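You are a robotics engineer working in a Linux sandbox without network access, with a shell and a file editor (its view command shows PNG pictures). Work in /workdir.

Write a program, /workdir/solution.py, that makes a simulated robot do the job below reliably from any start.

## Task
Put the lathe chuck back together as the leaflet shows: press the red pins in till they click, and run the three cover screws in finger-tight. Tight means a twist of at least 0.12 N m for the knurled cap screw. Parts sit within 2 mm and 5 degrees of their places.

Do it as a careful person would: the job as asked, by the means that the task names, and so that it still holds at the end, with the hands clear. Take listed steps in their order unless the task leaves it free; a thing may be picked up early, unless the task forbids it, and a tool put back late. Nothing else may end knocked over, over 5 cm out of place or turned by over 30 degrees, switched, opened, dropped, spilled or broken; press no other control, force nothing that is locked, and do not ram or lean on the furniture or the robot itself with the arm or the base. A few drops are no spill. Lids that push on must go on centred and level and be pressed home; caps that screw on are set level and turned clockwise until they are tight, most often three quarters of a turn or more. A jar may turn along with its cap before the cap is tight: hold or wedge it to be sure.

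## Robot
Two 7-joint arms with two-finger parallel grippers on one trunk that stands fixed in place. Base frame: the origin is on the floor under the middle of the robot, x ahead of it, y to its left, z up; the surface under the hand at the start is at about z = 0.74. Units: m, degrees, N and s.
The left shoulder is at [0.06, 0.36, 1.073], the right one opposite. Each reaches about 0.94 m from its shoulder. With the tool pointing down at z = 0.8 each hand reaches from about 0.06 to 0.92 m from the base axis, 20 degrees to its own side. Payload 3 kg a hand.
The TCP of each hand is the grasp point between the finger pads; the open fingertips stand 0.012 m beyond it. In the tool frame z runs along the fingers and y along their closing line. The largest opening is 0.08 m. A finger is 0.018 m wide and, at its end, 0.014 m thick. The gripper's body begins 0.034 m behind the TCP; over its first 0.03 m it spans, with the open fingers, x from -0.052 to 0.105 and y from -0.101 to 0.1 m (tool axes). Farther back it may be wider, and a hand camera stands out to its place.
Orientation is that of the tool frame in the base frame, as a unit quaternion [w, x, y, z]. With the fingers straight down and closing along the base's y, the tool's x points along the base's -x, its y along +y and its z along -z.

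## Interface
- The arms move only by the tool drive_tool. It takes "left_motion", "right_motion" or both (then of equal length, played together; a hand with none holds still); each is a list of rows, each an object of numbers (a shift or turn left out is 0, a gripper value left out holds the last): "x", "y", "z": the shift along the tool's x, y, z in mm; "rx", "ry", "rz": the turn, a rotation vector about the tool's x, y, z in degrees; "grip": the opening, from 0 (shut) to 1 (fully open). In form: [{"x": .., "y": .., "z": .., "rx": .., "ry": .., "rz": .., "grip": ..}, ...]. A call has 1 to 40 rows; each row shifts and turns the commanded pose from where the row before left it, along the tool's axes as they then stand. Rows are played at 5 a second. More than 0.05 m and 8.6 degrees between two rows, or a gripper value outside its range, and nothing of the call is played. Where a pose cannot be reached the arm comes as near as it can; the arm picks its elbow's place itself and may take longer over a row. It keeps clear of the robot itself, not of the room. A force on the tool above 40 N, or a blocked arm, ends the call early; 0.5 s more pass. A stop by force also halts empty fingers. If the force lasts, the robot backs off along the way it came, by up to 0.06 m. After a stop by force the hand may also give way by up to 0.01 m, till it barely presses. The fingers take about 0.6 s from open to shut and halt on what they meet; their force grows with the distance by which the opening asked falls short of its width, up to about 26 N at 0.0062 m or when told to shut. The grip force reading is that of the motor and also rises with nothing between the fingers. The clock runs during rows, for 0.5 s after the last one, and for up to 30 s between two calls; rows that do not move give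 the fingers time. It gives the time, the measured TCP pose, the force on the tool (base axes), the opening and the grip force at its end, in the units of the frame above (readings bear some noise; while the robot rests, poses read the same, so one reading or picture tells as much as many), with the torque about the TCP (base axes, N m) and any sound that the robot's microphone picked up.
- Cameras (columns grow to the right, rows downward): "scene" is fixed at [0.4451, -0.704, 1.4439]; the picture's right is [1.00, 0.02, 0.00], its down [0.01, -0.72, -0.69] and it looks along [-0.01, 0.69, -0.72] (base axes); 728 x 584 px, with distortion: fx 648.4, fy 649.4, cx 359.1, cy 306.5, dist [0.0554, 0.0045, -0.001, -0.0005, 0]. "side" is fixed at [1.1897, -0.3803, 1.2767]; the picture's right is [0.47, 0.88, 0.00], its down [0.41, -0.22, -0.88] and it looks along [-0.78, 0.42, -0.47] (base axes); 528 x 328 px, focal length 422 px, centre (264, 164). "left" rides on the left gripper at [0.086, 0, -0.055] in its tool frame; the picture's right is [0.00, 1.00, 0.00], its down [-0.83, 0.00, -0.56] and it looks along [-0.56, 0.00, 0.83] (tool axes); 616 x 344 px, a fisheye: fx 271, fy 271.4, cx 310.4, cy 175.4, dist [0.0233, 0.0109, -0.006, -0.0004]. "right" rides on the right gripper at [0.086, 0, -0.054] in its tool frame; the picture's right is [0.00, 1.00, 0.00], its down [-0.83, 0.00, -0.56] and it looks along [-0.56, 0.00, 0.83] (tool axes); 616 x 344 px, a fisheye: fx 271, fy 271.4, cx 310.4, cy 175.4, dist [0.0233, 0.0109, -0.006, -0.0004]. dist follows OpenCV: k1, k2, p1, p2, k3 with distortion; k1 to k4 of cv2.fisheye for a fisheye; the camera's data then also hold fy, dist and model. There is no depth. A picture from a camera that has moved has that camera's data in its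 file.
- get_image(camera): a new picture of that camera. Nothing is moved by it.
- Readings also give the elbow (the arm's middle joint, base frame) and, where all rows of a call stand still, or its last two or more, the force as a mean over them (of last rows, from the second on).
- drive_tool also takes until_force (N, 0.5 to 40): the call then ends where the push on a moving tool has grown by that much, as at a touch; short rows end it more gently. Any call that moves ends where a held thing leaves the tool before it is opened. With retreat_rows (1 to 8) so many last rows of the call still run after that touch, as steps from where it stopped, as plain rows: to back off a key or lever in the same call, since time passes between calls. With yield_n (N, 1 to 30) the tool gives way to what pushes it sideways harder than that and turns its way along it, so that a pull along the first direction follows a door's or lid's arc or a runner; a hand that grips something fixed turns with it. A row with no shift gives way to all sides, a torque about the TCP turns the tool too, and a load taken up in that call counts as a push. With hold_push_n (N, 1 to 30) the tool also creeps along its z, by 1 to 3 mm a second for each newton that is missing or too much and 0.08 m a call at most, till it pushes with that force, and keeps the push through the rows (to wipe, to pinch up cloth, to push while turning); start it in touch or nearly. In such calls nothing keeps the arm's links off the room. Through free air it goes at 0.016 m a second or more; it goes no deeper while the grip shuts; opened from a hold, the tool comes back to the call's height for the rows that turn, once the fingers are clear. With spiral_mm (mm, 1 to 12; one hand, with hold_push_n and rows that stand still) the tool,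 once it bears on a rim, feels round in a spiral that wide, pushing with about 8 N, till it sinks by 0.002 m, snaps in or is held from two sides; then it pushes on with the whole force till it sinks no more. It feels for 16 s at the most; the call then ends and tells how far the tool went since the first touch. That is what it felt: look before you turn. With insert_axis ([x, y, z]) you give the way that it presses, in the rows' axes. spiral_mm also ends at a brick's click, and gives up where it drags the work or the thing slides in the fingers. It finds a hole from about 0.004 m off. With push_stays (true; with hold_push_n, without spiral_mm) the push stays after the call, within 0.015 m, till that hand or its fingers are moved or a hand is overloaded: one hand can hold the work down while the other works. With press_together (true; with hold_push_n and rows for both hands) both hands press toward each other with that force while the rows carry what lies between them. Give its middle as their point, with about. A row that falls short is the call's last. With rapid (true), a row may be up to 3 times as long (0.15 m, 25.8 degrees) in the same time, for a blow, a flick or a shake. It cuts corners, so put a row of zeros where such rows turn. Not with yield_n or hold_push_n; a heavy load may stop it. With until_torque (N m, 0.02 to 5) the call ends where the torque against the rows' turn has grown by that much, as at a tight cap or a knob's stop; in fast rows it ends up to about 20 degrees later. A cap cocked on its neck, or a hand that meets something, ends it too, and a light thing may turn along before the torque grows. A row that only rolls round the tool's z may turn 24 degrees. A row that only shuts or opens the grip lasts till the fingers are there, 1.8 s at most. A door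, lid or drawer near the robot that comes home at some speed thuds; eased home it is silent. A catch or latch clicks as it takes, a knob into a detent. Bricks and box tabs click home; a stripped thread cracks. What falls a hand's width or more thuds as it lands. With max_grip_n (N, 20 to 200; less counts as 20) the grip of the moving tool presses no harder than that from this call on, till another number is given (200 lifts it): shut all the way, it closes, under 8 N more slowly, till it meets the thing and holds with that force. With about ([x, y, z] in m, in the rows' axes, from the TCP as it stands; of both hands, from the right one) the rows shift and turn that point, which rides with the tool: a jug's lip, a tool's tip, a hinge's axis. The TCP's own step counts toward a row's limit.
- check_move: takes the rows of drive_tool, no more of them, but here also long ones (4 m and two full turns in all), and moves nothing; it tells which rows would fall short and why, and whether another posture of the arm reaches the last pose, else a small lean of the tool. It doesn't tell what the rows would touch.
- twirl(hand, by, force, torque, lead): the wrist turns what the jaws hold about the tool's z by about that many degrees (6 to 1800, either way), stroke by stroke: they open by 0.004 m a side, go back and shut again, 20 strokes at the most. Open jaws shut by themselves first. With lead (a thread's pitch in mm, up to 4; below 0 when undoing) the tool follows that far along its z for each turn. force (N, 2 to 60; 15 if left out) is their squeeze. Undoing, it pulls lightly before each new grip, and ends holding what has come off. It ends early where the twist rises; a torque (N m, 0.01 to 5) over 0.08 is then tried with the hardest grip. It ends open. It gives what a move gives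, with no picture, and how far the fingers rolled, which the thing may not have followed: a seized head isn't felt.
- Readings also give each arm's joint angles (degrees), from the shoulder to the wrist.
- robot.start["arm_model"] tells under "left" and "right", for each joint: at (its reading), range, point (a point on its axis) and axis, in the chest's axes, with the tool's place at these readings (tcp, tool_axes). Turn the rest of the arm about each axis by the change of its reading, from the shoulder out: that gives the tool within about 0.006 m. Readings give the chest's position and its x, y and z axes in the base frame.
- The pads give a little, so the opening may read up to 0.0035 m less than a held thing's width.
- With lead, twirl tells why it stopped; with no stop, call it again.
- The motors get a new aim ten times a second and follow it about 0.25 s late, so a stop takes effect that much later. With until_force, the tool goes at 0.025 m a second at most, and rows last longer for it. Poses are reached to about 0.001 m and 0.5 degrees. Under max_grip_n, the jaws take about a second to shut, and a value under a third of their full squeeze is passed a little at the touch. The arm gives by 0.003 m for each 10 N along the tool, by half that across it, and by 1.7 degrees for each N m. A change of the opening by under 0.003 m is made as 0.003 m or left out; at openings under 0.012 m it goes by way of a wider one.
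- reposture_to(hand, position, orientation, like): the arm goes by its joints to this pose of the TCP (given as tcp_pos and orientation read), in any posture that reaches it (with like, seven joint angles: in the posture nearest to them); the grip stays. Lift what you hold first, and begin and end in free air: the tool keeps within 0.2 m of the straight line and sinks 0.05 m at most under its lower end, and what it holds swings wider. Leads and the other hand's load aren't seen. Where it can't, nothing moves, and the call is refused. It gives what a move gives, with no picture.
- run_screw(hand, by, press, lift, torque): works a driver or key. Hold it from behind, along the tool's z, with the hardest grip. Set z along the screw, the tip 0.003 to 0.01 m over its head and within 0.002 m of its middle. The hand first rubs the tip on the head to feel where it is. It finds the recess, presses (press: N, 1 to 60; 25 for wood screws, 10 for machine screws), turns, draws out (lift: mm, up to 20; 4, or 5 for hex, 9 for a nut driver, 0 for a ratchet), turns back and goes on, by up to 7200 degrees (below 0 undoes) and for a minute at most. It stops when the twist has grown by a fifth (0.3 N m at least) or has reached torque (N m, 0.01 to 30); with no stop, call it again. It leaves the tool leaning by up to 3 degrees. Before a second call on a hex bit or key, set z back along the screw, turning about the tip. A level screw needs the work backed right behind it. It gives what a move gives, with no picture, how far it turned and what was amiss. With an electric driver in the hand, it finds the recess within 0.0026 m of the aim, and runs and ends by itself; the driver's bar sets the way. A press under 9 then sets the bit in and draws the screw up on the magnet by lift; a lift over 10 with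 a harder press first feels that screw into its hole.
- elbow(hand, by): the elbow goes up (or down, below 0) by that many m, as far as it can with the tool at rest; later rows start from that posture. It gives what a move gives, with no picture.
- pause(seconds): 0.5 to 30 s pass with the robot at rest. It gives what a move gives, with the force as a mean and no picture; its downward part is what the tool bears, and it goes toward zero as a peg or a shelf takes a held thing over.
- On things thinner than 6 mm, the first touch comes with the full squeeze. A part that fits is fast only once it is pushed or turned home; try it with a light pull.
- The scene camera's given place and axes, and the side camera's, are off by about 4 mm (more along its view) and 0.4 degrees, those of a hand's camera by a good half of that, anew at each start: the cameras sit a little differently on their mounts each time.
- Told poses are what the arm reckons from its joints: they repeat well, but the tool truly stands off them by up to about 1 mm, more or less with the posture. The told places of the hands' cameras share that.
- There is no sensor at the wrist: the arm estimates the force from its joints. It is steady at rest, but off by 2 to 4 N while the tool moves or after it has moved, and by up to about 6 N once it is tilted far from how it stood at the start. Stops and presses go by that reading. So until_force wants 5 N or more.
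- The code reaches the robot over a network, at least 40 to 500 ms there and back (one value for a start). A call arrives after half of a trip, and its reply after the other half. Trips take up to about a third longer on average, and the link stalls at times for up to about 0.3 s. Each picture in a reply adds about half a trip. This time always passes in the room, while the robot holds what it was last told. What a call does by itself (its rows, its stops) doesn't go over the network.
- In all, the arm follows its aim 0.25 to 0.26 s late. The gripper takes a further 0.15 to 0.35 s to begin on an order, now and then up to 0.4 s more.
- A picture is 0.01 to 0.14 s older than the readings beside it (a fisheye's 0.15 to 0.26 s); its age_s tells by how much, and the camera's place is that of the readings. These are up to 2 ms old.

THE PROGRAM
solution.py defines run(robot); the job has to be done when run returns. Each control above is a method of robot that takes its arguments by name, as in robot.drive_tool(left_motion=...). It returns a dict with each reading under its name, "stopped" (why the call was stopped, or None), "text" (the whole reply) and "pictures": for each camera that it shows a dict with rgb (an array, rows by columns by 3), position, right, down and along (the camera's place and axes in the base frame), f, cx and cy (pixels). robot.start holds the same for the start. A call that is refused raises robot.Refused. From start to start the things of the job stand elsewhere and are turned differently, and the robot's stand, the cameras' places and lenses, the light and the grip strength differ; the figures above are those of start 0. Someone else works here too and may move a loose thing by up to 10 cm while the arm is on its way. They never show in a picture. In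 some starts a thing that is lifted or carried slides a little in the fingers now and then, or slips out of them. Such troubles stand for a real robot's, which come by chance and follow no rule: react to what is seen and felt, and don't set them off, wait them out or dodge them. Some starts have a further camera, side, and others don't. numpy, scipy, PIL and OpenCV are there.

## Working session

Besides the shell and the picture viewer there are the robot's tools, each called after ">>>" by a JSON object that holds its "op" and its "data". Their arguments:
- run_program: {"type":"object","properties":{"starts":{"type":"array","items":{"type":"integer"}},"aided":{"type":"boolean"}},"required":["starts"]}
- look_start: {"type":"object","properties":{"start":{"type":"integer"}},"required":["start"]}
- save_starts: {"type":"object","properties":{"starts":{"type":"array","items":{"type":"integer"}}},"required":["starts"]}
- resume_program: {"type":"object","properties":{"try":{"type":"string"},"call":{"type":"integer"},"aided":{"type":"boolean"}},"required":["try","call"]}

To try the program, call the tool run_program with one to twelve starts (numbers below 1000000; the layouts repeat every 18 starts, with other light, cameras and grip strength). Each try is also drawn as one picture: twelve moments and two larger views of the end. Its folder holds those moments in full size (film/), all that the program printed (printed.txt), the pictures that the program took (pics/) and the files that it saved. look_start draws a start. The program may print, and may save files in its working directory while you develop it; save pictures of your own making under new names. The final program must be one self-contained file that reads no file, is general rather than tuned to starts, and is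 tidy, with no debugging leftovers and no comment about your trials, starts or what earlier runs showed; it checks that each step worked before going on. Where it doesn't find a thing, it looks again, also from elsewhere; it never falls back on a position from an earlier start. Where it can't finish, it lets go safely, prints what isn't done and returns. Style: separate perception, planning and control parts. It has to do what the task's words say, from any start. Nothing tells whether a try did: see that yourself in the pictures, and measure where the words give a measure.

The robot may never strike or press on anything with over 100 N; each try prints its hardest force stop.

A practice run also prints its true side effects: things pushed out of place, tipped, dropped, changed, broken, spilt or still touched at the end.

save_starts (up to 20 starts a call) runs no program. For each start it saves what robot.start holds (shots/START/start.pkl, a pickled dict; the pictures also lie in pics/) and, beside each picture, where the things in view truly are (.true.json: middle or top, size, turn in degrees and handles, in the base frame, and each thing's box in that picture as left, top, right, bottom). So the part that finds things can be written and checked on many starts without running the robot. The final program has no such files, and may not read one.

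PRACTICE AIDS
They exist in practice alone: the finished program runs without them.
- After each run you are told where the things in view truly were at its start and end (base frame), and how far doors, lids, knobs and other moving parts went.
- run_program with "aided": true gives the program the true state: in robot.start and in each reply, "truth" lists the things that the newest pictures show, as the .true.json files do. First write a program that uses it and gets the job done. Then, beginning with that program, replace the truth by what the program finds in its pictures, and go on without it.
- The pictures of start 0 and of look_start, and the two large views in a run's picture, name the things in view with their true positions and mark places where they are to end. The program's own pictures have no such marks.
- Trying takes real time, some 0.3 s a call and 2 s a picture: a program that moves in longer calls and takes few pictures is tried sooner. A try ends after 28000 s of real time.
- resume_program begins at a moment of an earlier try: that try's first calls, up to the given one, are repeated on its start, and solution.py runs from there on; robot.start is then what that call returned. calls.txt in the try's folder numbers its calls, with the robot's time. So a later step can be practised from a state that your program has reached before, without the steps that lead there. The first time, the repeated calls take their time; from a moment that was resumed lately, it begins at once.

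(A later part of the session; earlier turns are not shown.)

```bash
cd /workdir && cat src/a_geometry.py src/b_shapes.py
```

```text
"""Reassembles the lathe chuck: scroll gear, thrust ring, three pinions, three pins, cover, three screws.

Lengths are in mm and angles in degrees; poses are 4x4 matrices, and most helpers also take stacks of them.
The parts of this file: geometry, the known shapes, perception, planning, control, and the job itself.
"""
import copy
from collections import namedtuple

import cv2
import numpy as np
from scipy.spatial import cKDTree
from scipy.spatial.transform import Rotation

# ======================================================================================================
# Geometry
# ======================================================================================================

X, Y, Z = np.eye(3)


def unit(v):
    return v / (np.linalg.norm(v, axis=-1, keepdims=True) + 1e-12)


def vector(x=0.0, y=0.0, z=0.0):
    return np.stack(np.broadcast_arrays(x, y, z), -1).astype(float)


def heading(degrees):
    return vector(np.cos(np.radians(degrees)), np.sin(np.radians(degrees)))


def wrap(degrees, period=360.0):
    return (degrees + period / 2) % period - period / 2


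def ramp(value, low, high):
    return np.clip((value - low) / (high - low), 0, 1)


def combinations(*axes):
    """Every combination of the values given, as one flat array for each argument."""
    return [grid.ravel() for grid in np.meshgrid(*axes, indexing="ij")]


def frame(axes=np.eye(3), origin=np.zeros(3)):
    axes, origin = np.asarray(axes, float), np.asarray(origin, float)
    pose = np.zeros(np.broadcast_shapes(axes.shape[:-2], origin.shape[:-1]) + (4, 4))
    pose[..., :3, :3], pose[..., :3, 3], pose[..., 3, 3] = axes, origin, 1
    return pose


def shift(x=0.0, y=0.0, z=0.0):
    return frame(origin=vector(x, y, z))


def turn(axis, degrees):
    angle = np.radians(np.asarray(degrees, float))[..., None, None]
    cross = np.cross(np.eye(3), np.asarray(axis, float)[..., None, :])
    return frame(np.eye(3) + np.sin(angle) * cross + (1 - np.cos(angle)) * cross @ cross)


def motion(six):
    """The pose of a shift and a rotation vector."""
    return frame(turn(unit(six[..., 3:]), np.linalg.norm(six[..., 3:], axis=-1))[..., :3, :3], six[..., :3])


def difference(start, end):
    """The motion from start to end, in the axes of start."""
    step = inverse(start) @ end
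    return np.r_[step[:3, 3], Rotation.from_matrix(step[:3, :3]).as_rotvec(degrees=True)]


def inverse(pose):
    axes = np.swapaxes(pose[..., :3, :3], -1, -2)
    return frame(axes, -(axes @ pose[..., :3, 3:])[..., 0])


def apply(pose, points):
    """Carries points by a pose; a stack of poses gives a stack of point sets."""
    moved = np.atleast_2d(points) @ np.swapaxes(pose[..., :3, :3], -1, -2) + pose[..., None, :3, 3]
    return moved[..., 0, :] if np.ndim(points) == 1 else moved


def place(pose):
    return pose[..., :3, 3]


def axis_of(pose, index=2):
    return pose[..., :3, index]


def yaw_of(pose, index=0):
    return np.degrees(np.arctan2(pose[..., 1, index], pose[..., 0, index]))


def angle_between(a, b):
    return np.degrees(np.arccos(np.clip((unit(a) * unit(b)).sum(-1), -1, 1)))


def level_distance(a, b):
    return np.linalg.norm((np.asarray(a) - b)[..., :2], axis=-1)


def upright(origin, yaw=0.0):
    return frame(origin=origin) @ turn(Z, yaw)


def lying(origin, yaw, rise=0.0):
    """A pose whose z points along yaw and rises by that angle, with x on top."""
    return upright(origin, yaw) @ turn(Y, -np.asarray(rise)) @ frame(np.stack([Z, -Y, X], 1))


def downward(origin, yaw, pitch=0.0):
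    """A tool pose: fingers down, the camera's side towards yaw, the tips swung to that side by pitch."""
    return upright(origin, yaw) @ turn(Y, -np.asarray(pitch)) @ turn(X, 180)


def raised(pose, height):
    return shift(z=height) @ pose


def box_distance(points, low, high):
    beyond = np.maximum(np.subtract(low, points), points - high)
    return np.linalg.norm(np.maximum(beyond, 0), axis=-1) + np.minimum(beyond.max(-1), 0)


def tube_distance(points, bottom, top, outer, inner=-np.inf):
    radial_axial = np.stack([np.hypot(points[..., 0], points[..., 1]), points[..., 2]], -1)
    return box_distance(radial_axial, (inner, bottom), (outer, top))


# ======================================================================================================
# Known shapes
# ======================================================================================================

# A tint is the way a surface stands out from its surroundings, in (log red/green, log blue/green, log light).
ANY, RED, GREEN, ORANGE, BEIGE, DARK, STEEL = range(7)
TINTS = np.array([[0, 0, 0], [2, 0, 0], [-2.5, -2.5, 0], [2.5, -2.5, 0], [0, -7, 0], [0, 0, -2.5], [5, -5, 0]])

# Points along edges. An edge with a drop tops a wall, whose foot is the outline where the wall faces the eye.
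Edges = namedtuple("Edges", "point tangent outward drop inside outside")


def joined(pieces):
    return Edges(*map(np.concatenate, zip(*pieces)))


def chosen(edges, keep):
    return Edges(*(field[keep] for field in edges))


def edges_at(point, tangent, outward, inside=ANY, outside=ANY, drop=0.0):
    ones = np.ones(len(point), int)
    return Edges(point, tangent * ones[:, None], outward * ones[:, None], drop * ones, inside * ones, outside * ones)


def line_edges(start, end, outward, count, inside, drop=0.0):
    start, end = np.asarray(start, float), np.asarray(end, float)
    along = (np.arange(count)[:, None] + 0.5) / count
    return edges_at(start + along * (end - start), unit(end - start), outward, inside, drop=drop)


def circle_edges(centre, radius, inside=ANY, drop=0.0, hole=False, count=None):
    count = count or int(np.clip(2.5 * radius, 16, 72))
    radial = heading(360 * (np.arange(count) + 0.5) / count)
    return edges_at(centre + radius * radial, np.cross(Z, radial), -radial if hole else radial, inside, drop=drop)


class Shape:
    """A solid of revolution about z, given by the corners (z, radius, tint of the face that follows),
    with further edges of its own. `blank` tells where on it no edge is to be looked for."""

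    def __init__(self, name, profile=(), extra=(), blank=None):
        self.name, self.extra, self.blank = name, list(extra), blank
        corners = np.array(profile, float).reshape(-1, 3)
        self.z, self.r, self.tint = corners[:, 0], corners[:, 1], corners[:-1, 2].astype(int)
        self.rims = [circle_edges(z * Z, r) for z, r in zip(self.z, self.r) if r > 0]

    def first_hit(self, eye, targets):
        """How far along the way from the eye to each target the solid is met (1 at the target), and its tint."""
        rise = np.where(np.diff(self.z) == 0, 1e-3, np.diff(self.z))
        slope, way = np.diff(self.r) / rise, (targets - eye)[:, None, :]
        r_eye, r_way = self.r[:-1] + slope * (eye[2] - self.z[:-1]), slope * way[..., 2]
        a = way[..., 0] ** 2 + way[..., 1] ** 2 - r_way ** 2
        b = way[..., 0] * eye[0] + way[..., 1] * eye[1] - r_eye * r_way
        square = b ** 2 - a * (eye[0] ** 2 + eye[1] ** 2 - r_eye ** 2)
        t = (-b + np.array([-1, 1])[:, None, None] * np.sqrt(np.abs(square))) / (a + 1e-12)
        share = (eye[2] + t * way[..., 2] - self.z[:-1]) / rise
        t = np.where((square > 0) & (share >= 0) & (share <= 1) & (t > 0), t, np.inf).min(0)
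        return t.min(1), np.where(np.isfinite(t.min(1)), self.tint[t.argmin(1)], ANY)

    def flanks(self, eye):
        """The lines along which the eye grazes the round faces."""
        out, bearing = np.hypot(eye[0], eye[1]) + 1e-9, np.degrees(np.arctan2(eye[1], eye[0]))
        for z0, z1, r0, r1 in zip(self.z, self.z[1:], self.r, self.r[1:]):
            cosine = (r0 + (r1 - r0) * (eye[2] - z0) / (z1 - z0)) / out if abs(z1 - z0) > 3 else 1
            for side in (-1, 1) if abs(cosine) < 1 else ():
                radial = heading(bearing + side * np.degrees(np.arccos(cosine)))
                yield line_edges(z0 * Z + r0 * radial, z1 * Z + r1 * radial, radial, 6, ANY)

    def outline(self, eye):
        """The edges that an eye at this place in the shape's frame sees, with the tints on both sides."""
        pieces = [e._replace(point=e.point - Z * (e.drop * (((eye - e.point) * e.outward).sum(1) > 0))[:, None])
                  for e in self.extra]
        if not self.rims:
            return joined(pieces)
        own = joined(self.rims + list(self.flanks(eye)))
        if self.blank:
            own = chosen(own, ~self.blank(own.point))
        across = unit(np.cross(own.point - eye, own.tangent))
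        own = own._replace(outward=across, inside=self.first_hit(eye, own.point - 0.4 * across)[1],
                           outside=self.first_hit(eye, own.point + 0.4 * across)[1])
        edges = joined([own] + pieces)
        hidden_by = (1 - self.first_hit(eye, edges.point)[0]) * np.linalg.norm(edges.point - eye, axis=1)
        return chosen(edges, hidden_by < 0.6)

    def distance(self, points):
        """The distance from points in the shape's frame to a stack of cylinders that holds it."""
        return np.min([tube_distance(points, min(z0, z1), max(z0, z1), max(r0, r1))
                       for z0, z1, r0, r1 in zip(self.z, self.z[1:], self.r, self.r[1:]) if z1 > z0 + 3], 0)


class Rod(Shape):
    """A pin, screw or pinion: z runs from its thick end, the head, to the end that goes in first."""

    def __init__(self, name, profile, head, **more):
        super().__init__(name, profile, **more)
        self.back, self.tip, self.radius, self.head = self.z.min(), self.z.max(), self.r.max(), head
        self.middle = (self.back + self.tip) / 2


class Disc(Shape):
    """The gear, ring or cover, with z up from its underside. It is held by its hub, with the TCP at grip_height,
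    and its underside comes to rest at seat, measured up from the chuck's rim."""

    def __init__(self, name, profile, hub, grip_height, seat, **more):
        super().__init__(name, profile, **more)
        self.hub, self.grip_height, self.seat = hub, grip_height, seat
        self.back, self.tip, self.middle = 0.0, self.z.max(), self.z.max() / 2
        self.radius = max(np.linalg.norm(edges.point[:, :2], axis=1).max() for edges in self.rims + self.extra)

    def distance(self, points):
        return np.minimum(super().distance(points), tube_distance(points, 0, 6.5, self.radius))


TABLE = 740.0
RIM_HEIGHT, PLATE_HEIGHT = 69.5, 10.0
PLATE_TOP, CAVITY_FLOOR = PLATE_HEIGHT - RIM_HEIGHT, -36.0
RIM_RADIUS, CAVITY_RADIUS, PLATE_RADIUS, HOLE_CIRCLE = 69.0, 50.3, 97.5, 60.0
PIN_ANGLES, SCREW_ANGLES = (0, 120, 240), (60, 180, 300)
BORE_DEPTH, PINION_HOME = 15.5, 72.0
BLOCK_SIZE, BLOCK_STEPS, CRADLE_SPACING = (157.0, 210.0), (10.0, 18.0), 65.0
BLOCK_HOLES = vector(*combinations((13, 58.5), (-CRADLE_SPACING, 0, CRADLE_SPACING), BLOCK_STEPS[1]))
LEAFLET_SIZE = (193.0, 420.0, 265.0)


def under_ear(points):
    bearing = wrap(np.degrees(np.arctan2(points[:, 1], points[:, 0])), 120)
    return (np.abs(bearing) < 16) & (np.hypot(points[:, 0], points[:, 1]) > 45)


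def ear_edges():
    for angle in PIN_ANGLES:
        out, side, top = heading(angle), heading(angle + 90), 6.5 * Z
        yield circle_edges(HOLE_CIRCLE * out + top, 5.5, GREEN, drop=4.2, hole=True, count=20)
        yield line_edges(69.3 * out - 3 * side + top, 69.3 * out + 3 * side + top, out, 3, GREEN, drop=4.2)
        for sign in (-1, 1):
            yield line_edges(53 * out + sign * 12.2 * side + top, 63 * out + sign * 10 * side + top, sign * side,
                             5, GREEN, drop=4.2)


def block_edges():
    (x, y), (low, high) = np.array(BLOCK_SIZE) / 2, BLOCK_STEPS
    yield line_edges((-x, -y, low), (-x, y, low), -X, 24, BEIGE, low)
    yield line_edges((x, -y, high), (x, y, high), X, 24, BEIGE, high)
    for sign in (-1, 1):
        yield line_edges((-x, sign * y, low), (0, sign * y, low), sign * Y, 10, BEIGE, low)
        yield line_edges((0, sign * y, high), (x, sign * y, high), sign * Y, 10, BEIGE, high)
    for hole in BLOCK_HOLES:
        yield circle_edges(hole, 5 if hole[0] > 30 else 3.3, DARK, count=8)


def leaflet_edges():
    x, y, height = LEAFLET_SIZE[0] / 2, LEAFLET_SIZE[1] / 2, LEAFLET_SIZE[2]
    yield line_edges((-x, -y, 0), (-x, y, 0), -X, 30, STEEL)
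    for sign in (-1, 1):
        yield line_edges((-x, sign * y, 0), (-x / 2, sign * y, height / 2), sign * Y, 15, STEEL)


PIN = Rod("red pin", [(-10.8, 0, RED), (-10.8, 5.9, RED), (0, 6.25, RED), (0, 2.9, STEEL), (9.9, 2.8, STEEL),
                      (9.9, 0, ANY)], head=(-11, 0))
SCREW = Rod("screw", [(-10, 0, DARK), (-10, 7.9, DARK), (0, 8, DARK), (0, 4.6, DARK), (13, 4.2, DARK),
                      (13, 0, ANY)], head=(-10, 0), extra=[circle_edges(-10 * Z, 4.2, DARK, count=12)])
PINION = Rod("pinion", [(0, 0, STEEL), (0, 8.8, STEEL), (9, 8.9, STEEL), (9, 5.5, STEEL), (18, 5.5, STEEL),
                        (18, 9, STEEL), (27, 9, DARK), (46.3, 5.6, DARK), (46.3, 0, ANY)], head=(0, 27))
GEAR = Disc("scroll gear", [(0, 19.9, DARK), (0, 49.7, DARK), (7.4, 49.5, DARK), (10.3, 26, DARK),
                            (23.2, 25.8, DARK), (23.2, 20.3, DARK), (0, 19.9, ANY)],
            hub=52, grip_height=27, seat=-36.0)
RING = Disc("thrust ring", [(0, 20.3, ORANGE), (0, 25.8, ORANGE), (7.8, 25.6, ORANGE), (7.8, 20.5, ORANGE),
                            (0, 20.3, ANY)], hub=52, grip_height=13.5, seat=-11.7)
COVER = Disc("cover", [(0, 14.9, GREEN), (2.3, 52.1, GREEN), (6.5, 51.7, GREEN), (6.5, 27, GREEN),
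                       (19.4, 26.9, GREEN), (19.4, 15.4, GREEN), (0, 14.9, ANY)],
             hub=54, grip_height=22.5, seat=-2.0, extra=ear_edges(), blank=under_ear)
CHUCK = Shape("chuck", [(PLATE_TOP - PLATE_HEIGHT, PLATE_RADIUS, DARK), (PLATE_TOP, PLATE_RADIUS, DARK),
                        (PLATE_TOP, RIM_RADIUS, STEEL), (0, RIM_RADIUS, STEEL), (0, CAVITY_RADIUS + 0.8, STEEL),
                        (CAVITY_FLOOR, CAVITY_RADIUS, STEEL), (CAVITY_FLOOR, 0, ANY)],
              extra=[circle_edges(HOLE_CIRCLE * heading(angle), radius, DARK)
                     for angles, radius in ((PIN_ANGLES, 3.75), (SCREW_ANGLES, 5.25)) for angle in angles],
              blank=lambda points: (points[:, 2] < -30) & (np.hypot(points[:, 0], points[:, 1]) < RIM_RADIUS + 1))
BLOCK = Shape("block", extra=block_edges())
LEAFLET = Shape("leaflet", extra=leaflet_edges())

# The hand camera in the tool's frame, as drawn; each one sits a little off it.
CAMERA_MOUNT = frame(np.stack([Y, unit(vector(-0.827, 0, -0.562)), unit(vector(-0.562, 0, 0.827))], 1),
                     vector(85.7, 0, -53.8))
FINGERTIP, PAD_BACK, PAD_HALF, PAD_THICKNESS, FINGER_THICKNESS, FULL_OPENING = 12.0, -6.0, 9.0, 10.0, 14.5, 80.0
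PAD_LOOK = (9.0, -3.5, 10.5, 9.65)


def finger_boxes(opening):
    """The fingers as boxes (low corner, high corner) in the tool's frame."""
    steps = np.array([[(-PAD_HALF, 0, PAD_BACK), (PAD_HALF, FINGER_THICKNESS, FINGERTIP)],
                      [(-10, 9, -15), (10, 21, PAD_BACK)], [(-11, 12, -34), (11, 28, -15)]]) + opening / 2 * Y
    return np.concatenate([steps, np.sort(steps * [1, -1, 1], axis=1)])


def pad_shape(opening, mount):
    """The edges of the dark finger pads, in the frame of a camera with this mount."""
    front, back, tip, thickness = PAD_LOOK
    pieces = []
    for sign in (-1, 1):
        inner, outer = sign * (opening / 2 + 3), sign * (opening / 2 + thickness)
        pieces += [line_edges((front, outer, back + 1), (front, outer, tip - 1), sign * Y, 10, DARK),
                   line_edges((2 - PAD_HALF, outer, back), (front - 2, outer, back), sign * Y, 10, DARK),
                   line_edges((front, inner, tip), (front, outer - sign, tip), Z, 8, DARK)]
    edges, to_camera = joined(pieces), inverse(mount)
    return Shape("pads", extra=[edges._replace(point=apply(to_camera, edges.point),
                                               tangent=edges.tangent @ to_camera[:3, :3].T,
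                                               outward=edges.outward @ to_camera[:3, :3].T)])
```

```bash
cd /workdir && cat src/c_fit.py src/d_scene.py
```

```text
# ======================================================================================================
# Perception: pictures, and fitting a known shape to their edges
# ======================================================================================================

def tone_of(rgb):
    logs = np.log(rgb + 6)
    return np.stack([logs[..., 0] - logs[..., 1], logs[..., 2] - logs[..., 1], logs.mean(-1)], -1)


def told_camera_pose(picture):
    u, _, v = np.linalg.svd(np.array([picture["right"], picture["down"], picture["along"]], float).T)
    return frame(u @ v, 1000 * np.array(picture["position"]))


def blocked_by_boxes(boxes, eye, targets):
    """Whether the way from the eye to each target leads through one of the boxes."""
    crossings = (boxes - eye) / ((targets - eye)[:, None, None, :] + 1e-9)
    enter, leave = crossings.min(2).max(-1), crossings.max(2).min(-1)
    return ((enter < leave) & (enter < 0.99) & (leave > 0)).any(1)


class View:
    """A picture from a hand's fisheye camera, with the poses of camera and tool when it was taken."""

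    def __init__(self, picture, tool, mount, opening):
        self.tool, self.mount, self.opening = tool, mount, opening
        self.focal = np.array([picture["f"], picture.get("fy", picture["f"])])
        self.centre, self.distortion = np.array([picture["cx"], picture["cy"]]), picture.get("dist", [0] * 4)
        self.rgb = cv2.GaussianBlur(np.asarray(picture["rgb"], np.float32), (0, 0), 0.6)
        self.size = np.array(self.rgb.shape[1::-1])

    @property
    def pose(self):
        return self.tool @ self.mount

    def from_tool(self):
        """The same picture, with the tool's frame in place of the base frame."""
        view = copy.copy(self)
        view.tool = frame()
        return view

    def project(self, points):
        local = apply(inverse(self.pose), points)
        off_axis = np.hypot(local[..., 0], local[..., 1]) + 1e-9
        angle = np.minimum(np.arctan2(off_axis, local[..., 2]), 1.4)
        bent = angle * np.polyval(np.r_[self.distortion[3::-1], 1], angle ** 2)
        return self.centre + self.focal * local[..., :2] * (bent / off_axis)[..., None]

    def in_picture(self, pixels):
        inside = (pixels > 3).all(-1) & (pixels < self.size - [4, 22]).all(-1)
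        return inside & (np.linalg.norm((pixels - self.centre) / self.focal, axis=-1) < 1.08)

    def sees(self, points):
        seen = self.in_picture(self.project(points))
        if self.opening is None:
            return seen
        return seen & ~blocked_by_boxes(finger_boxes(self.opening), place(self.mount),
                                        apply(inverse(self.tool), points))

    def sample(self, pixels, image=None):
        pixels = np.asarray(pixels, np.float32)
        return cv2.remap(self.rgb if image is None else image, pixels[..., 0], pixels[..., 1], cv2.INTER_LINEAR,
                         borderMode=cv2.BORDER_REPLICATE)


Matches = namedtuple("Matches", "view point pixel normal weight strength")
Fit = namedtuple("Fit", "pose score")


def match_edges(shape, pose, view, reach):
    """For each visible edge point, the likeliest edge in the picture within about `reach` pixels across it."""
    edges = shape.outline(apply(inverse(pose), place(view.pose)))
    edges = chosen(edges, view.sees(apply(pose, edges.point)))
    if len(edges.point) < 3:
        return None
    pixel, ahead, outside = (view.project(apply(pose, edges.point + 0.2 * step))
                             for step in (0, edges.tangent, edges.outward))
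    normal = unit(ahead - pixel) @ [[0, 1], [-1, 0]]
    normal *= np.sign(((outside - pixel) * normal).sum(1))[:, None]
    half = int(5 * reach) + 5
    offsets = np.arange(-half, half + 1) / 2
    colour = view.sample(pixel[:, None] + offsets[:, None] * normal[:, None])
    contrast = (np.linalg.norm(colour[:, 6:-2] - colour[:, 2:-6], axis=-1)
                / (np.linalg.norm(colour[:, 8:] + colour[:, :-8], axis=-1) / 2 + 60))
    tone = tone_of(colour)
    step, offsets = tone[:, :-8] - tone[:, 8:], offsets[4:-4]
    agreement = []
    for tint, sign in ((edges.inside, 1), (edges.outside, -1)):
        along = sign * (step * TINTS[tint][:, None]).sum(-1)
        agreement.append(np.clip(np.where((tint == STEEL)[:, None], np.abs(along), along), 0, 1))
    crease = (edges.inside == edges.outside)[:, None]
    strength = contrast / (contrast + 0.15) * np.where(crease, 0.45, 0.15 + 0.85 * np.maximum(*agreement))
    before, here, after = contrast[:, :-2], contrast[:, 1:-1], contrast[:, 2:]
    merit = strength[:, 1:-1] * (here >= before) * (here >= after) * np.exp(-0.5 * (offsets[1:-1] / reach) ** 2)
    best = np.arange(len(pixel)), merit.argmax(1)
    between = 0.25 * (before - after)[best] / ((before + after - 2 * here)[best] - 1e-9)
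    found = pixel + (offsets[1:-1][best[1]] + np.clip(between, -0.25, 0.25))[:, None] * normal
    return Matches(view, edges.point, found, normal, merit[best] ** 2, merit[best] / np.where(crease[:, 0], 0.6, 1))


def fit_shape(shape, views, guess, spread, reaches=(5, 3, 1.5, 1.2), pivot=0.0):
    """Moves the shape from its guessed pose onto the edges in the views. `spread` says how far it may be off along
    and about its own axes, turning about the point `pivot` on z. The score (0 to 1) tells how well it fits."""
    def posed(values):
        return guess @ shift(z=pivot) @ motion(values * spread) @ shift(z=-pivot)

    spread, state, score = np.asarray(spread, float), np.zeros(6), 0.0
    for reach in reaches:
        matches = [m for m in (match_edges(shape, posed(state), view, reach) for view in views) if m]
        if not matches:
            return Fit(guess, 0.0)
        weight = np.concatenate([m.weight for m in matches])
        score = float(np.concatenate([m.strength for m in matches]).mean())
        for _ in range(3):
            poses = posed(state + 1e-3 * np.vstack([np.zeros(6), np.eye(6)]))
            error = np.hstack([((m.view.project(apply(poses, m.point)) - m.pixel) * m.normal).sum(-1)
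                               for m in matches])
            slope = (error[1:] - error[0]) / 1e-3
            trust = 1.5 * weight / (1 + (error[0] / (0.5 * reach)) ** 2)
            state -= np.linalg.solve(slope * trust @ slope.T + np.eye(6), slope * trust @ error[0] + state)
    return Fit(posed(state), score)


def best_fit(shape, views, guesses, spread, reach=5, pivot=0.0):
    """Tries many guesses roughly, and refines the three best."""
    rough = [fit_shape(shape, views, guess, spread, (reach, reach / 2, 1.5), pivot) for guess in guesses]
    fits = [fit_shape(shape, views, fit.pose, spread, (2.5, 1.5, 1.2, 1.2), pivot)
            for fit in sorted(rough, key=lambda fit: -fit.score)[:3]]
    return max(fits, key=lambda fit: fit.score)


def calibrate_mount(views):
    """The camera's true pose on the hand, from where the finger pads appear in pictures with the jaws open."""
    views, told = [view.from_tool() for view in views], views[0].mount
    for view in views:
        view.opening = None
    along, across = combinations((-2.5, 0, 2.5), (-2.5, 0, 2.5))
    fit = best_fit(pad_shape(FULL_OPENING, told), views, told @ shift(along, across), (2, 2, 2, 0.15, 0.15, 0.15))
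    return Fit(told @ inverse(fit.pose) @ told, fit.score)


# ======================================================================================================
# Perception: what stands where on the table
# ======================================================================================================

class Part:
    """A part of the job, where it was last seen, and whether it has been put in its place."""

    def __init__(self, shape, pose, fitted=False):
        self.shape, self.pose, self.fitted = shape, pose, fitted

    @property
    def centre(self):
        return apply(self.pose, self.shape.middle * Z)


class Scene:
    """The chuck (from the middle of its rim), the parts block, the leaflet and the parts."""

    def __init__(self):
        self.chuck = self.block = self.leaflet = self.free_table = None
        self.parts = []
        self.dismissed = []  # (shape, place) where a close look found no such part

    def loose(self, shape):
        return [part for part in self.parts if part.shape is shape and not part.fitted]

    def support(self, points):
        """The height of the table, chuck plate or block under the points."""
        height = np.full(np.shape(points)[:-1], TABLE)
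        if self.chuck is not None:
            height[level_distance(points, place(self.chuck)) < PLATE_RADIUS] += PLATE_HEIGHT
        if self.block is not None:
            local = apply(inverse(self.block), points)
            over = (np.abs(local[..., :2]) < np.array(BLOCK_SIZE) / 2).all(-1)
            height = np.where(over, TABLE + np.where(local[..., 0] > 0, BLOCK_STEPS[1], BLOCK_STEPS[0]), height)
        return height

    def clearance(self, points, ignore=()):
        """The distance from each point to the nearest thing that stands on the table, up to about 60 mm."""
        flat = points.reshape(-1, 3)
        room = np.minimum(1000.0 - flat[:, 0] + np.maximum(flat[:, 2] - 1150, 0), 200)
        for pose, extent, distance in self.obstacles(ignore):
            near = np.flatnonzero((flat[:, 2] < pose[2, 3] + extent + 60)
                                  & (np.abs(flat[:, :2] - place(pose)[:2]) < extent + 60).all(1))
            if len(near):
                room[near] = np.minimum(room[near], distance(apply(inverse(pose), flat[near])))
        return room.reshape(points.shape[:-1])

    def obstacles(self, ignore):
        if self.chuck is not None:
            yield self.chuck, PLATE_RADIUS, chuck_distance
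        if self.block is not None:
            yield self.block, BLOCK_SIZE[1], block_distance
        if self.leaflet is not None:
            yield self.leaflet, LEAFLET_SIZE[2], leaflet_distance
        for part in self.parts:
            if part not in ignore:
                yield part.pose, max(part.shape.radius, part.shape.tip), part.shape.distance


def chuck_distance(points):
    clamps = [box_distance(apply(turn(Z, -angle), points), (RIM_RADIUS, -8, PLATE_TOP), (97, 8, PLATE_TOP + 12))
              for angle in SCREW_ANGLES]
    return np.min(clamps + [tube_distance(points, -RIM_HEIGHT, PLATE_TOP, PLATE_RADIUS),
                            tube_distance(points, PLATE_TOP, CAVITY_FLOOR, RIM_RADIUS),
                            tube_distance(points, PLATE_TOP, 0, RIM_RADIUS, CAVITY_RADIUS),
                            tube_distance(points, PLATE_TOP, -4, 19)], 0)


def block_distance(points):
    x, y = np.array(BLOCK_SIZE) / 2
    return np.minimum(box_distance(points, (-x, -y, 0), (x, y, BLOCK_STEPS[0])),
                      box_distance(points, (0, -y, 0), (x, y, BLOCK_STEPS[1])))


def leaflet_distance(points):
    half, height = LEAFLET_SIZE[0] / 2, LEAFLET_SIZE[2]
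    off_face = ((np.abs(points[:, 0]) - half) * height + points[:, 2] * half) / np.hypot(half, height)
    return np.max([off_face, np.abs(points[:, 1]) - LEAFLET_SIZE[1] / 2, points[:, 2] - height], 0) - 4


def hull_mask(view, points):
    mask = np.zeros(view.rgb.shape[:2], np.uint8)
    cv2.fillConvexPoly(mask, cv2.convexHull(view.project(points).round().astype(np.int32)), 1)
    return mask


def hidden_mask(view, scene):
    """Where the fingers, the leaflet and the chuck's body hide the table in a picture."""
    rows, columns = np.indices(view.rgb.shape[:2])
    tip = view.project(apply(view.tool, vector(PAD_HALF, view.opening / 2 - 6, FINGERTIP + 4)))
    mask = ((rows > tip[1]) & (np.abs(columns - view.centre[0]) > tip[0] - view.centre[0])).astype(np.uint8)
    if scene.chuck is not None:
        rim = (RIM_RADIUS + 3) * heading(np.arange(0, 360, 10))
        mask |= hull_mask(view, apply(scene.chuck, np.vstack([rim + 2 * Z, rim + (PLATE_TOP + 12) * Z])))
    if scene.leaflet is not None:
        depth, width, height = LEAFLET_SIZE
        up, side = combinations(np.linspace(0, 1, 8), (-1, 1))
        for along in np.linspace(-width / 2 + 17, width / 2 - 17, 11):
            mask |= hull_mask(view, apply(scene.leaflet, np.vstack(
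                [vector(side * (depth / 2 * (1 - up) + 5), along + end, up * (height + 6)) for end in (-23, 23)])))
    return mask


class Chart:
    """The views laid together as seen from straight above, and how far each cell looks like each kind of surface."""
    CELL = 2.5
    GRID = vector(*np.meshgrid(np.arange(150, 1000, CELL), np.arange(-720, 720, CELL), indexing="ij"))

    def __init__(self, views, scene, height):
        self.points = self.GRID + vector(z=height)
        total, weights = 0, 1e-6
        for view in views:
            pixels, sight = view.project(self.points), place(view.pose) - self.points
            seen = view.in_picture(pixels) & (view.sample(pixels, hidden_mask(view, scene) * np.float32(1)) == 0)
            tone = tone_of(view.rgb)
            around = cv2.medianBlur(np.clip(45 * tone[..., 2], 0, 255).astype(np.uint8), 41) / np.float32(45)
            layers = view.sample(pixels, np.dstack([tone, tone[..., 2] - around]))
            layers[..., :3] -= self.table_tone(layers[seen][:, :3])
            weight = seen * (400 * sight[..., 2] / (sight ** 2).sum(-1)) ** 4
            total, weights = total + layers * weight[..., None], weights + weight
        red, blue, light, contrast = np.moveaxis(total / weights[..., None], -1, 0)
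        warm = ramp(red - blue, 0.10, 0.22)
        self.table = (weights > 1e-3) * (1 - warm) * ramp(-red - blue, 0.42, 0.22) * ramp(light, -0.9, -0.5)
        on_table = self.table_top()
        red, blue, contrast, warm = red * on_table, blue * on_table, contrast * on_table, warm * on_table
        self.red = ramp(red + blue, 0.2, 0.6)
        self.green = ramp(-red - blue, 0.22, 0.42)
        self.orange = ramp(np.minimum(red, -blue), 0.22, 0.36)
        self.beige = ramp(-blue, 0.21, 0.27) * ramp(red, 0.08, 0.16) * (1 - self.orange)
        self.grey = warm * ramp(-blue, 0.29, 0.23) * (1 - self.red)
        self.pale, self.dusky = self.grey * ramp(light, -0.6, -0.2), self.grey * ramp(light, 0.1, -0.25)
        self.dark = ramp(contrast, -0.15, -0.65) * (1 - self.red) * (1 - self.green) * (1 - self.orange)
        self.table *= on_table * (1 - self.dark)

    def table_top(self):
        """The cells within the table's outline."""
        solid = cv2.morphologyEx((self.table > 0.5).astype(np.uint8), cv2.MORPH_OPEN, np.ones((15, 15), np.uint8))
        if solid.any():
            cv2.fillConvexPoly(solid, cv2.convexHull(cv2.findNonZero(solid)), 1)
        return solid

    @staticmethod
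    def table_tone(tones):
        """The table is the large, bright, blue surface."""
        tones = tones[tones[:, 2] > np.percentile(tones[:, 2], 90) - 0.9]
        blueness = tones[:, 1] - tones[:, 0]
        return np.median(tones[blueness > np.percentile(blueness, 92) - 0.14], 0)

    def mean(self, layer, region, extent, yaw=0.0):
        """The mean of a layer over a region, given as a test of (x, y), laid on every cell in turn."""
        steps = np.arange(-int(extent / self.CELL), int(extent / self.CELL) + 1) * self.CELL
        local = apply(turn(Z, -yaw), vector(*np.meshgrid(steps, steps, indexing="ij")))
        kernel = region(local[..., 0], local[..., 1]).astype(np.float32)
        return cv2.filter2D(layer.astype(np.float32), -1, kernel / kernel.sum(), borderType=cv2.BORDER_CONSTANT)

    def ring_mean(self, layer, inner, outer):
        return self.mean(layer, lambda x, y: (np.hypot(x, y) >= inner) & (np.hypot(x, y) <= outer), outer)

    def box_mean(self, layer, x_range, half_width, yaw):
        return self.mean(layer, lambda x, y: (x >= x_range[0]) & (x <= x_range[1]) & (np.abs(y) <= half_width),
                         np.hypot(np.abs(x_range).max(), half_width), yaw)

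    def peaks(self, score_at, least, count, apart, yaws=(0.0,)):
        """The best places by a score that may depend on the yaw, as poses on the chart's surface."""
        scores = np.array([score_at(yaw) for yaw in yaws[:len(yaws) if count > 0 else 1]])
        best, found = scores.max(0), []
        while len(found) < count and best.max() > least:
            cell = np.unravel_index(best.argmax(), best.shape)
            found.append(upright(self.points[cell], yaws[scores[:, cell[0], cell[1]].argmax()]))
            best[level_distance(self.points, self.points[cell]) < apart] = 0
        return found


ON_TABLE = (8, 8, 0.5, 0.01, 0.01, 5)


def find_leaflet(views, chart):
    front, half = -LEAFLET_SIZE[0] / 2, LEAFLET_SIZE[1] / 2

    def score(yaw):
        foot = chart.box_mean(chart.pale, (front, front + 40), half, yaw)
        return 2 * foot - chart.box_mean(chart.pale, (front - 30, front + 40), half + 30, yaw) - 0.5
    guesses = [peak @ shift(y=along) for peak in chart.peaks(score, 0.25, 2, 80, np.arange(-40, 41, 4))
               for along in range(-60, 61, 20)]
    return best_fit(LEAFLET, views, guesses, ON_TABLE, reach=8).pose if guesses else None


def find_block(views, chart):
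    x, y = np.array(BLOCK_SIZE) / 2
    for guess in chart.peaks(lambda yaw: chart.box_mean(chart.beige, (-x, x), y, yaw), 0.45, 1, 1, range(0, 180, 6)):
        guesses = raised(guess, TABLE - guess[2, 3]) @ turn(Z, (0, 180, -4, 176, 4, 184))
        return best_fit(BLOCK, views, guesses, ON_TABLE).pose
    return None


def find_chuck(views, scene):
    chart = Chart(views, scene, TABLE + RIM_HEIGHT)
    score = chart.ring_mean(chart.pale, 50, RIM_RADIUS) - chart.ring_mean(chart.pale, 105, 135)
    guesses = [peak @ shift(*nudge) @ turn(Z, yaw) for peak in chart.peaks(lambda _: score, 0.25, 2, 100)
               for nudge in ((0, 0), (12, 0), (-12, 0), (0, 12), (0, -12)) for yaw in (0, 30)]
    if not guesses:
        return None
    centred = best_fit(CHUCK, views, guesses, (10, 10, 1, 0.01, 0.01, 5), reach=7)
    fit = best_fit(CHUCK, views, centred.pose @ turn(Z, np.arange(0, 120, 5)), (2, 2, 1, 0.01, 0.01, 3), reach=2.5)
    return fit.pose if fit.score > 0.17 else None


def cradles(block):
    """The poses in which the block's three cradles hold a pinion."""
    return block @ lying(vector(-66.3, np.array([-1, 0, 1]) * CRADLE_SPACING, 21), 0)


def find_discs(views, chart, wanted):
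    scores = {GEAR: lambda: chart.ring_mean(chart.dusky, 24, 47) - chart.ring_mean(chart.dusky, 56, 66),
              RING: lambda: chart.ring_mean(chart.orange, 20, 26) - chart.ring_mean(chart.orange, 32, 40),
              COVER: lambda: chart.ring_mean(chart.green, 18, 50)}
    for shape in wanted:
        for peak in chart.peaks(lambda _: scores[shape](), 0.2, 1, 1):
            yaws = np.arange(0, 120, 12) if shape is COVER else [0]
            yield Part(shape, best_fit(shape, views, raised(peak, -7) @ turn(Z, yaws), (6, 6, 3, 3, 3, 6)).pose)


def find_rods(chart, scene, wanted):
    """The likeliest places of the pinions, pins and screws. A close look has to tell how each one lies."""
    def away_from(parts, gap):
        return np.min([np.ones(chart.points.shape[:2])] + [
            part.shape.distance(apply(inverse(part.pose), chart.points)) > gap for part in parts], 0)

    def guesses(shape, score_at, least, apart, yaws=(0.0,)):
        doubt = 0.6 ** sum(level_distance(chart.points, spot) < 12 for kind, spot in scene.dismissed if kind is shape)
        count = wanted.get(shape, 0) - sum(part.shape is shape for part in found)
        return [Part(shape, lying(place(peak), yaw_of(peak)) @ shift(z=-shape.middle))
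                for peak in chart.peaks(lambda yaw: doubt * clear * score_at(yaw), least, count, apart, yaws)]

    plain = chuck_distance(apply(inverse(scene.chuck), chart.points)) > 3
    steel, found = np.maximum(chart.grey, chart.dark), []
    if scene.block is not None:
        cradled = [Part(PINION, pose) for pose in cradles(scene.block)]
        found += [part for part in cradled if steel[away_from([part], -1) == 0].mean() > 0.55]
        plain = plain * away_from(cradled, 9)
        for hole in apply(scene.block, BLOCK_HOLES):
            plain = plain * (level_distance(chart.points, hole) > 7)
    bare = np.maximum(chart.table, scene.support(chart.points) > TABLE)
    clear = away_from(scene.parts, 3) * ramp(chart.ring_mean(bare, 14, 45), 0.25, 0.5)
    bar = steel * away_from(found, 9) * (level_distance(chart.points, place(scene.chuck)) > PLATE_RADIUS + 2)
    found += guesses(PINION, lambda yaw: 1.3 * chart.box_mean(bar, (-21, 21), 7, yaw)
                     - 0.8 * chart.box_mean(bar, (-32, 32), 20, yaw), 0.35, 35, range(0, 180, 15))
    dark = chart.dark * plain * away_from(found, 4)
    found += guesses(PIN, lambda _: chart.ring_mean(chart.red, 0, 5), 0.12, 14)
    return found + guesses(SCREW, lambda _: chart.ring_mean(dark, 0, 8) - chart.ring_mean(dark, 18, 26) / 2, 0.15, 18)


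def read_scene(scene, views, wanted):
    """Brings the scene up to date from overview pictures. `wanted` tells how many of each part are still loose."""
    scene.leaflet = scene.block = None
    chart = Chart(views, scene, TABLE)
    scene.leaflet = find_leaflet(views, chart)
    if scene.chuck is None:
        scene.chuck = find_chuck(views, scene)
    if scene.chuck is None:
        return
    scene.block = find_block(views, Chart(views, scene, TABLE + np.mean(BLOCK_STEPS)))
    chart = Chart(views, scene, scene.support(Chart.GRID) + 7)
    scene.free_table = chart.points[chart.ring_mean(chart.table, 0, 45) > 0.93] * [1, 1, 0] + TABLE * Z
    scene.parts = [part for part in scene.parts if part.fitted]
    scene.parts += find_discs(views, chart, [shape for shape in (GEAR, RING, COVER) if shape in wanted])
    scene.parts += find_rods(chart, scene, wanted)
```

```bash
cd /workdir && cat src/f_planning.py src/h_control.py
```

```text
# ======================================================================================================
# Planning: where the hands can be, and how they get there
# ======================================================================================================

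class Setback(Exception):
    """A step did not work out; the job looks afresh and tries it again."""


class Kinematics:
    """An arm's joints, from the model that the robot gives at the start."""
    EASY_POSTURE = np.array([15.0, 15, 10, 130, 0, 45, 0])
    STIFFNESS = np.array([0.3, 0.06, 0.3, 0.06, 0.15, 0.06, 0])
    MARGINS = np.array([10, 8, 10, 18, 10, 8, 14])

    def __init__(self, start, side):
        model = start["arm_model"][side]
        chest = frame(np.transpose(start["chest axes"]), 1000 * np.array(start["chest position"]))
        self.rest, self.limits = np.array(model["at"]), np.array(model["range"], float)
        self.pivots = apply(chest, 1000 * np.array(model["point"]))
        self.axes = unit(np.array(model["axis"]) @ chest[:3, :3].T)
        self.tool = chest @ frame(np.transpose(model["tool_axes"]), 1000 * np.array(model["tcp"]))

    def forward(self, joints):
        """The tool poses, and the joints' pivots and axes, for a stack of postures."""
        carried, pivots, axes = frame() * np.ones((len(joints), 1, 1)), [], []
        for pivot, axis, angle in zip(self.pivots, self.axes, (joints - self.rest).T):
            pivots.append(apply(carried, pivot))
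            axes.append(carried[:, :3, :3] @ axis)
            carried = carried @ frame(origin=pivot) @ turn(axis, angle) @ frame(origin=-pivot)
        return carried @ self.tool, np.stack(pivots, 1), np.stack(axes, 1)

    def solve(self, goals):
        """An easy posture for each goal, and whether it gets there well within the joints' ranges."""
        joints = np.tile(self.EASY_POSTURE, (len(goals), 1))
        low, high, middle = self.limits[:, 0] + self.MARGINS, self.limits[:, 1] - self.MARGINS, self.limits[6].mean()
        joints[:, 6] = self.twist_to(goals, joints)
        for step in range(32):
            tools, pivots, axes = self.forward(joints)
            twist = Rotation.from_matrix(goals[:, :3, :3] @ np.swapaxes(tools[:, :3, :3], 1, 2)).as_rotvec()
            error = np.hstack([place(goals) - place(tools), 300 * twist])
            jacobian = np.radians(np.dstack([np.cross(axes, place(tools)[:, None] - pivots), 300 * axes]))
            gain = jacobian @ np.linalg.inv(np.swapaxes(jacobian, 1, 2) @ jacobian + 0.03 * np.eye(6))
            ease = (self.EASY_POSTURE - joints) * self.STIFFNESS * (step < 24)
            change = ease + (gain @ (error - (ease[:, None] @ jacobian)[:, 0])[..., None])[..., 0]
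            joints += change * np.minimum(1, 20 / (np.abs(change).max(1, keepdims=True) + 1e-9))
            joints[:, :6] = np.clip(joints[:, :6], low[:6], high[:6])
            joints[:, 6] = middle + wrap(joints[:, 6] - middle)
        return joints, (np.linalg.norm(error, axis=1) < 1.5) & (joints[:, 6] > low[6]) & (joints[:, 6] < high[6])

    def twist_to(self, goals, joints):
        tools, _, axes = self.forward(joints)
        step = inverse(tools) @ goals
        roll = np.degrees(np.arctan2(step[:, 1, 0] - step[:, 0, 1], step[:, 0, 0] + step[:, 1, 1]))
        return joints[:, 6] + roll * np.sign((axes[:, 6] * axis_of(tools)).sum(1))

    def strain(self, joints):
        return np.abs((joints - self.EASY_POSTURE) * self.STIFFNESS).sum(-1) / 10

    def link_balls(self, joints):
        """The centres of balls of LINK_RADIUS that hold the forearm and wrist."""
        tools, pivots, _ = self.forward(joints)
        forearm = pivots[:, 4:5] + np.linspace(0, 1, 6)[:, None] * (pivots[:, 3:4] - pivots[:, 4:5])
        return np.concatenate([forearm, apply(tools, vector(z=np.array([-170, -230])))], 1)


LINK_RADIUS = 68.0
HAND_BOXES = [((-22, -102, -60), (22, 102, -34)), ((-33, -102, -100), (33, 102, -60)),
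              ((-52, -20, -80), (-30, 20, -42)), ((70, -15, -75), (105, 15, -38)), ((22, -20, -95), (90, 20, -50))]


def box_points(low, high, spacing):
    points = vector(*combinations(*(np.linspace(a, b, 1 + int(np.ceil((b - a) / spacing))) for a, b in zip(low, high))))
    return points[box_distance(points, low, high) > -0.1]


def hand_balls(opening, load=None):
    """Points on the hand, and on the part (shape, pose in the hand) it carries, with the room each is to keep."""
    fingers = np.vstack([box_points(low, high, 6 if high[2] > 0 else 11) for low, high in finger_boxes(opening)])
    angle, back = combinations(np.arange(0, 360, 20), (-100, -140))
    rest = [box_points(low, high, 22) for low, high in HAND_BOXES] + [82 * heading(angle) + vector(z=back)]
    points = np.vstack([fingers] + rest)
    room = np.where(points[:, 2] < -33, 6.0, np.where(points[:, 2] < PAD_BACK, 2.0, 0.8))
    if load:
        carried = apply(load[1], np.vstack([rim.point[::4] for rim in load[0].rims + load[0].extra]))
        points, room = np.vstack([points, carried]), np.r_[room, np.zeros(len(carried))]
    return points, room


class Planner:
    CRUISE_HEIGHTS = (0, 880, 930, 1000, 1070)

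    def __init__(self, scene):
        self.scene = scene

    def room(self, tools, opening, ignore=(), load=None):
        """For each tool pose, the room to spare towards the things on the table, and towards the table."""
        points, keep = hand_balls(opening, load)
        placed = apply(tools, points)
        return (self.scene.clearance(placed, ignore) - keep).min(-1), (placed[..., 2] - TABLE - keep).min(-1)

    def link_room(self, arm, joints):
        centres = arm.kinematics.link_balls(joints)
        return np.minimum(self.scene.clearance(centres), centres[..., 2] - TABLE).min(-1) - LINK_RADIUS

    def costs(self, arm, tools, opening, ignore=(), load=None, wish=8.0):
        """What each tool pose costs in tightness and strain (infinite where it cannot be taken), and its posture."""
        cost, joints = np.full(len(tools), np.inf), np.zeros((len(tools), 7))
        room, above = np.hstack([self.room(tools[i:i + 200], opening, ignore, load)
                                 for i in range(0, len(tools), 200)])
        free = (room > 0) & (above > -0.1) & (place(tools)[:, 1] * arm.sign > -270)
        if free.any():
            joints[free], reached = arm.kinematics.solve(tools[free])
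            cost[free] = np.where(reached & (self.link_room(arm, joints[free]) > 0),
                                  arm.kinematics.strain(joints[free]) + 4 * ramp(room[free], wish, 0) ** 2, np.inf)
        return cost, joints

    def route(self, arm, goal):
        """Stops (pose, posture) that lead to the goal: straight up and down at the ends, by the joints between."""
        start = arm.tool
        for detour in (False, True):
            for height in self.CRUISE_HEIGHTS:
                ends = [raised(pose, max(0, height - pose[2, 3])) for pose in (start, goal)]
                between = [downward(vector(380, (start[1, 3] + goal[1, 3]) / 2 + 60 * arm.sign, max(height, 900)),
                                    180)] if detour else []
                stops = np.array(ends[:1] + between + ends[1:])
                joints, reached = arm.kinematics.solve(stops)
                lifted = ends[0][2, 3] > start[2, 3] + 1
                if not lifted:
                    joints[0], reached[0] = arm.joints, True
                if reached.all() and all(self.leg_is_clear(arm, a, b) for a, b in zip(joints, joints[1:])):
                    return [(ends[0], None)] * bool(lifted) + list(zip(stops[1:], joints[1:])) + [(goal, None)]
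        raise Setback("there is no clear way for the %s hand" % arm.side)

    def leg_is_clear(self, arm, start, end):
        joints = start + np.linspace(0, 1, 6 + int(np.abs(end - start).max() / 7))[:, None] * (end - start)
        tools = arm.kinematics.forward(joints)[0]
        room, above = self.room(tools, arm.opening, load=arm.load)
        other, hand = arm.other, apply(tools, hand_balls(arm.opening)[0][::3])
        to_hand = cKDTree(apply(other.tool, hand_balls(other.opening)[0])).query(hand)[0].min()
        to_links = cKDTree(other.kinematics.link_balls(other.joints[None])[0]).query(hand)[0].min() - LINK_RADIUS
        return min(room.min(), above.min() - 8, self.link_room(arm, joints).min(), to_hand - 10, to_links) > 8

    def viewpoint(self, arm, target, earlier=(), ignore=(), distances=(150, 190, 240)):
        """A tool pose from which the camera has a clear, close view of the target, unlike the earlier views."""
        yaw, pitch, distance = combinations(np.arange(0, 360, 30), (-22, 0, 18), distances)
        tools = downward(np.zeros(3), yaw, pitch)
        cameras = tools @ arm.mount
        eyes = target - distance[:, None] * axis_of(cameras)
        tools = frame(origin=eyes - place(cameras)) @ tools
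        cost, joints = self.costs(arm, raised(tools, -18), FULL_OPENING, wish=15)
        sight = target + np.linspace(0.06, 0.7, 22)[:, None] * (eyes - target)[:, None]
        cost += 6 * ramp(self.scene.clearance(sight, ignore).min(1), 6, 0)
        cost += distance / 40 + np.abs(pitch) / 25 + np.abs(joints - arm.joints).max(1) / 120
        for view in earlier:
            cost += 6 * ramp(angle_between(eyes - target, place(view.pose) - target), 45, 15)
        if not np.isfinite(cost.min()):
            raise Setback("the %s hand finds no place to look from" % arm.side)
        return tools[cost.argmin()]


# ======================================================================================================
# Control: one arm's moves, grip and camera
# ======================================================================================================

class Link:
    """The robot, and its latest readings."""

    def __init__(self, robot):
        self.robot, self.reply = robot, robot.start

    def call(self, tool, **arguments):
        try:
            self.reply = getattr(self.robot, tool)(**arguments)
        except self.robot.Refused as refusal:
            raise Setback("the robot refused a move: %s" % refusal) from refusal
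        return self.reply


class Arm:
    def __init__(self, link, planner, side):
        self.link, self.planner, self.side, self.sign = link, planner, side, 1 if side == "left" else -1
        self.kinematics = Kinematics(link.robot.start, side)
        self.mount = CAMERA_MOUNT
        self.other = None
        self.load = None  # (shape, pose in the tool's frame) of what it holds
        self.chuck = None  # the chuck's pose by this arm's own reckoning
        self.parked = False

    def reading(self, name):
        return np.array(self.link.reply["%s_%s" % (self.side, name)], float)

    @property
    def tool(self):
        w, x, y, z = self.reading("orientation")
        return frame(Rotation.from_quat([x, y, z, w]).as_matrix(), 1000 * self.reading("tcp_pos"))

    @property
    def joints(self):
        return self.reading("joint angles")

    @property
    def opening(self):
        return 1000 * float(self.reading("width"))

    def look(self):
        picture = self.link.robot.get_image(camera=self.side)["pictures"][self.side]
        return View(picture, self.tool, self.mount, self.opening)

    def drive(self, rows, **options):
        """Plays rows, and tells why they were stopped, if they were."""
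        self.parked = False
        stopped = self.link.call("drive_tool", **{self.side + "_motion": rows}, **options)["stopped"]
        self.check_load()
        return stopped

    def check_load(self):
        if self.load and self.opening < 2.5:
            shape, self.load = self.load[0], None
            raise Setback("the %s slipped out of the fingers" % shape.name)

    def grip(self, opening):
        self.drive([{"grip": float(np.clip(opening / FULL_OPENING, 0, 1))}])
        return self.opening

    def release(self, opening):
        self.load = None
        self.grip(opening)

    def rows_to(self, goal, step):
        change = difference(self.tool, goal)
        count = int(np.clip(np.ceil(max(np.linalg.norm(change[:3]) / step, np.linalg.norm(change[3:]) / 8)), 1, 39))
        turned = motion(np.r_[0, 0, 0, change[3:]] * np.arange(count)[:, None] / count)
        return [dict(zip(("x", "y", "z", "rx", "ry", "rz"), map(float, np.r_[change[:3] @ axes, change[3:]] / count)))
                for axes in turned[:, :3, :3]]

    def move(self, goal, step=25.0):
        """A straight move through free air."""
        stopped = self.drive(self.rows_to(goal, step) + [{}])
        if stopped:
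            raise Setback("a move of the %s hand was stopped: %s" % (self.side, stopped))

    def settle(self, goal, within=0.35):
        """Moves to the goal and works off what error is left."""
        self.move(goal, 15)
        for _ in range(3):
            error = difference(self.tool, goal)
            if np.linalg.norm(error[:3]) < within and np.linalg.norm(error[3:]) < 0.4:
                break
            self.move(self.tool @ motion(0.75 * error))

    def feel(self, goal, force, step=3.0):
        """Moves towards the goal until it meets this force; tells how far short of the goal it ended."""
        way = unit(place(goal) - place(self.tool))
        self.drive(self.rows_to(goal, step) + [{}], until_force=force)
        return float((place(goal) - place(self.tool)) @ way)

    def search(self, way, force, width):
        """Presses along a direction of the base frame and feels round in a spiral for the hole."""
        self.drive([{}] * 4, hold_push_n=force, spiral_mm=width, insert_axis=[float(v) for v in way @ self.tool[:3, :3]])

    def lift(self, height, step=15.0):
        self.move(raised(self.tool, height), step)

    def travel(self, goal):
        for pose, joints in self.planner.route(self, goal):
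            if joints is not None:
                x, y, z, w = Rotation.from_matrix(pose[:3, :3]).as_quat()
                self.parked = False
                stopped = self.link.call("reposture_to", hand=self.side, position=list(map(float, place(pose) / 1000)),
                                         orientation=list(map(float, (w, x, y, z))),
                                         like=list(map(float, joints)))["stopped"]
                self.check_load()
                if stopped:
                    raise Setback("a move of the %s hand was stopped: %s" % (self.side, stopped))
            elif np.abs(difference(self.tool, pose)).max() > 3:
                self.move(pose)

    def park(self):
        if not self.parked:
            self.travel(downward(vector(400, 470 * self.sign, 1050), 180))
            self.parked = True

    def take_turn(self):
        self.other.park()
```

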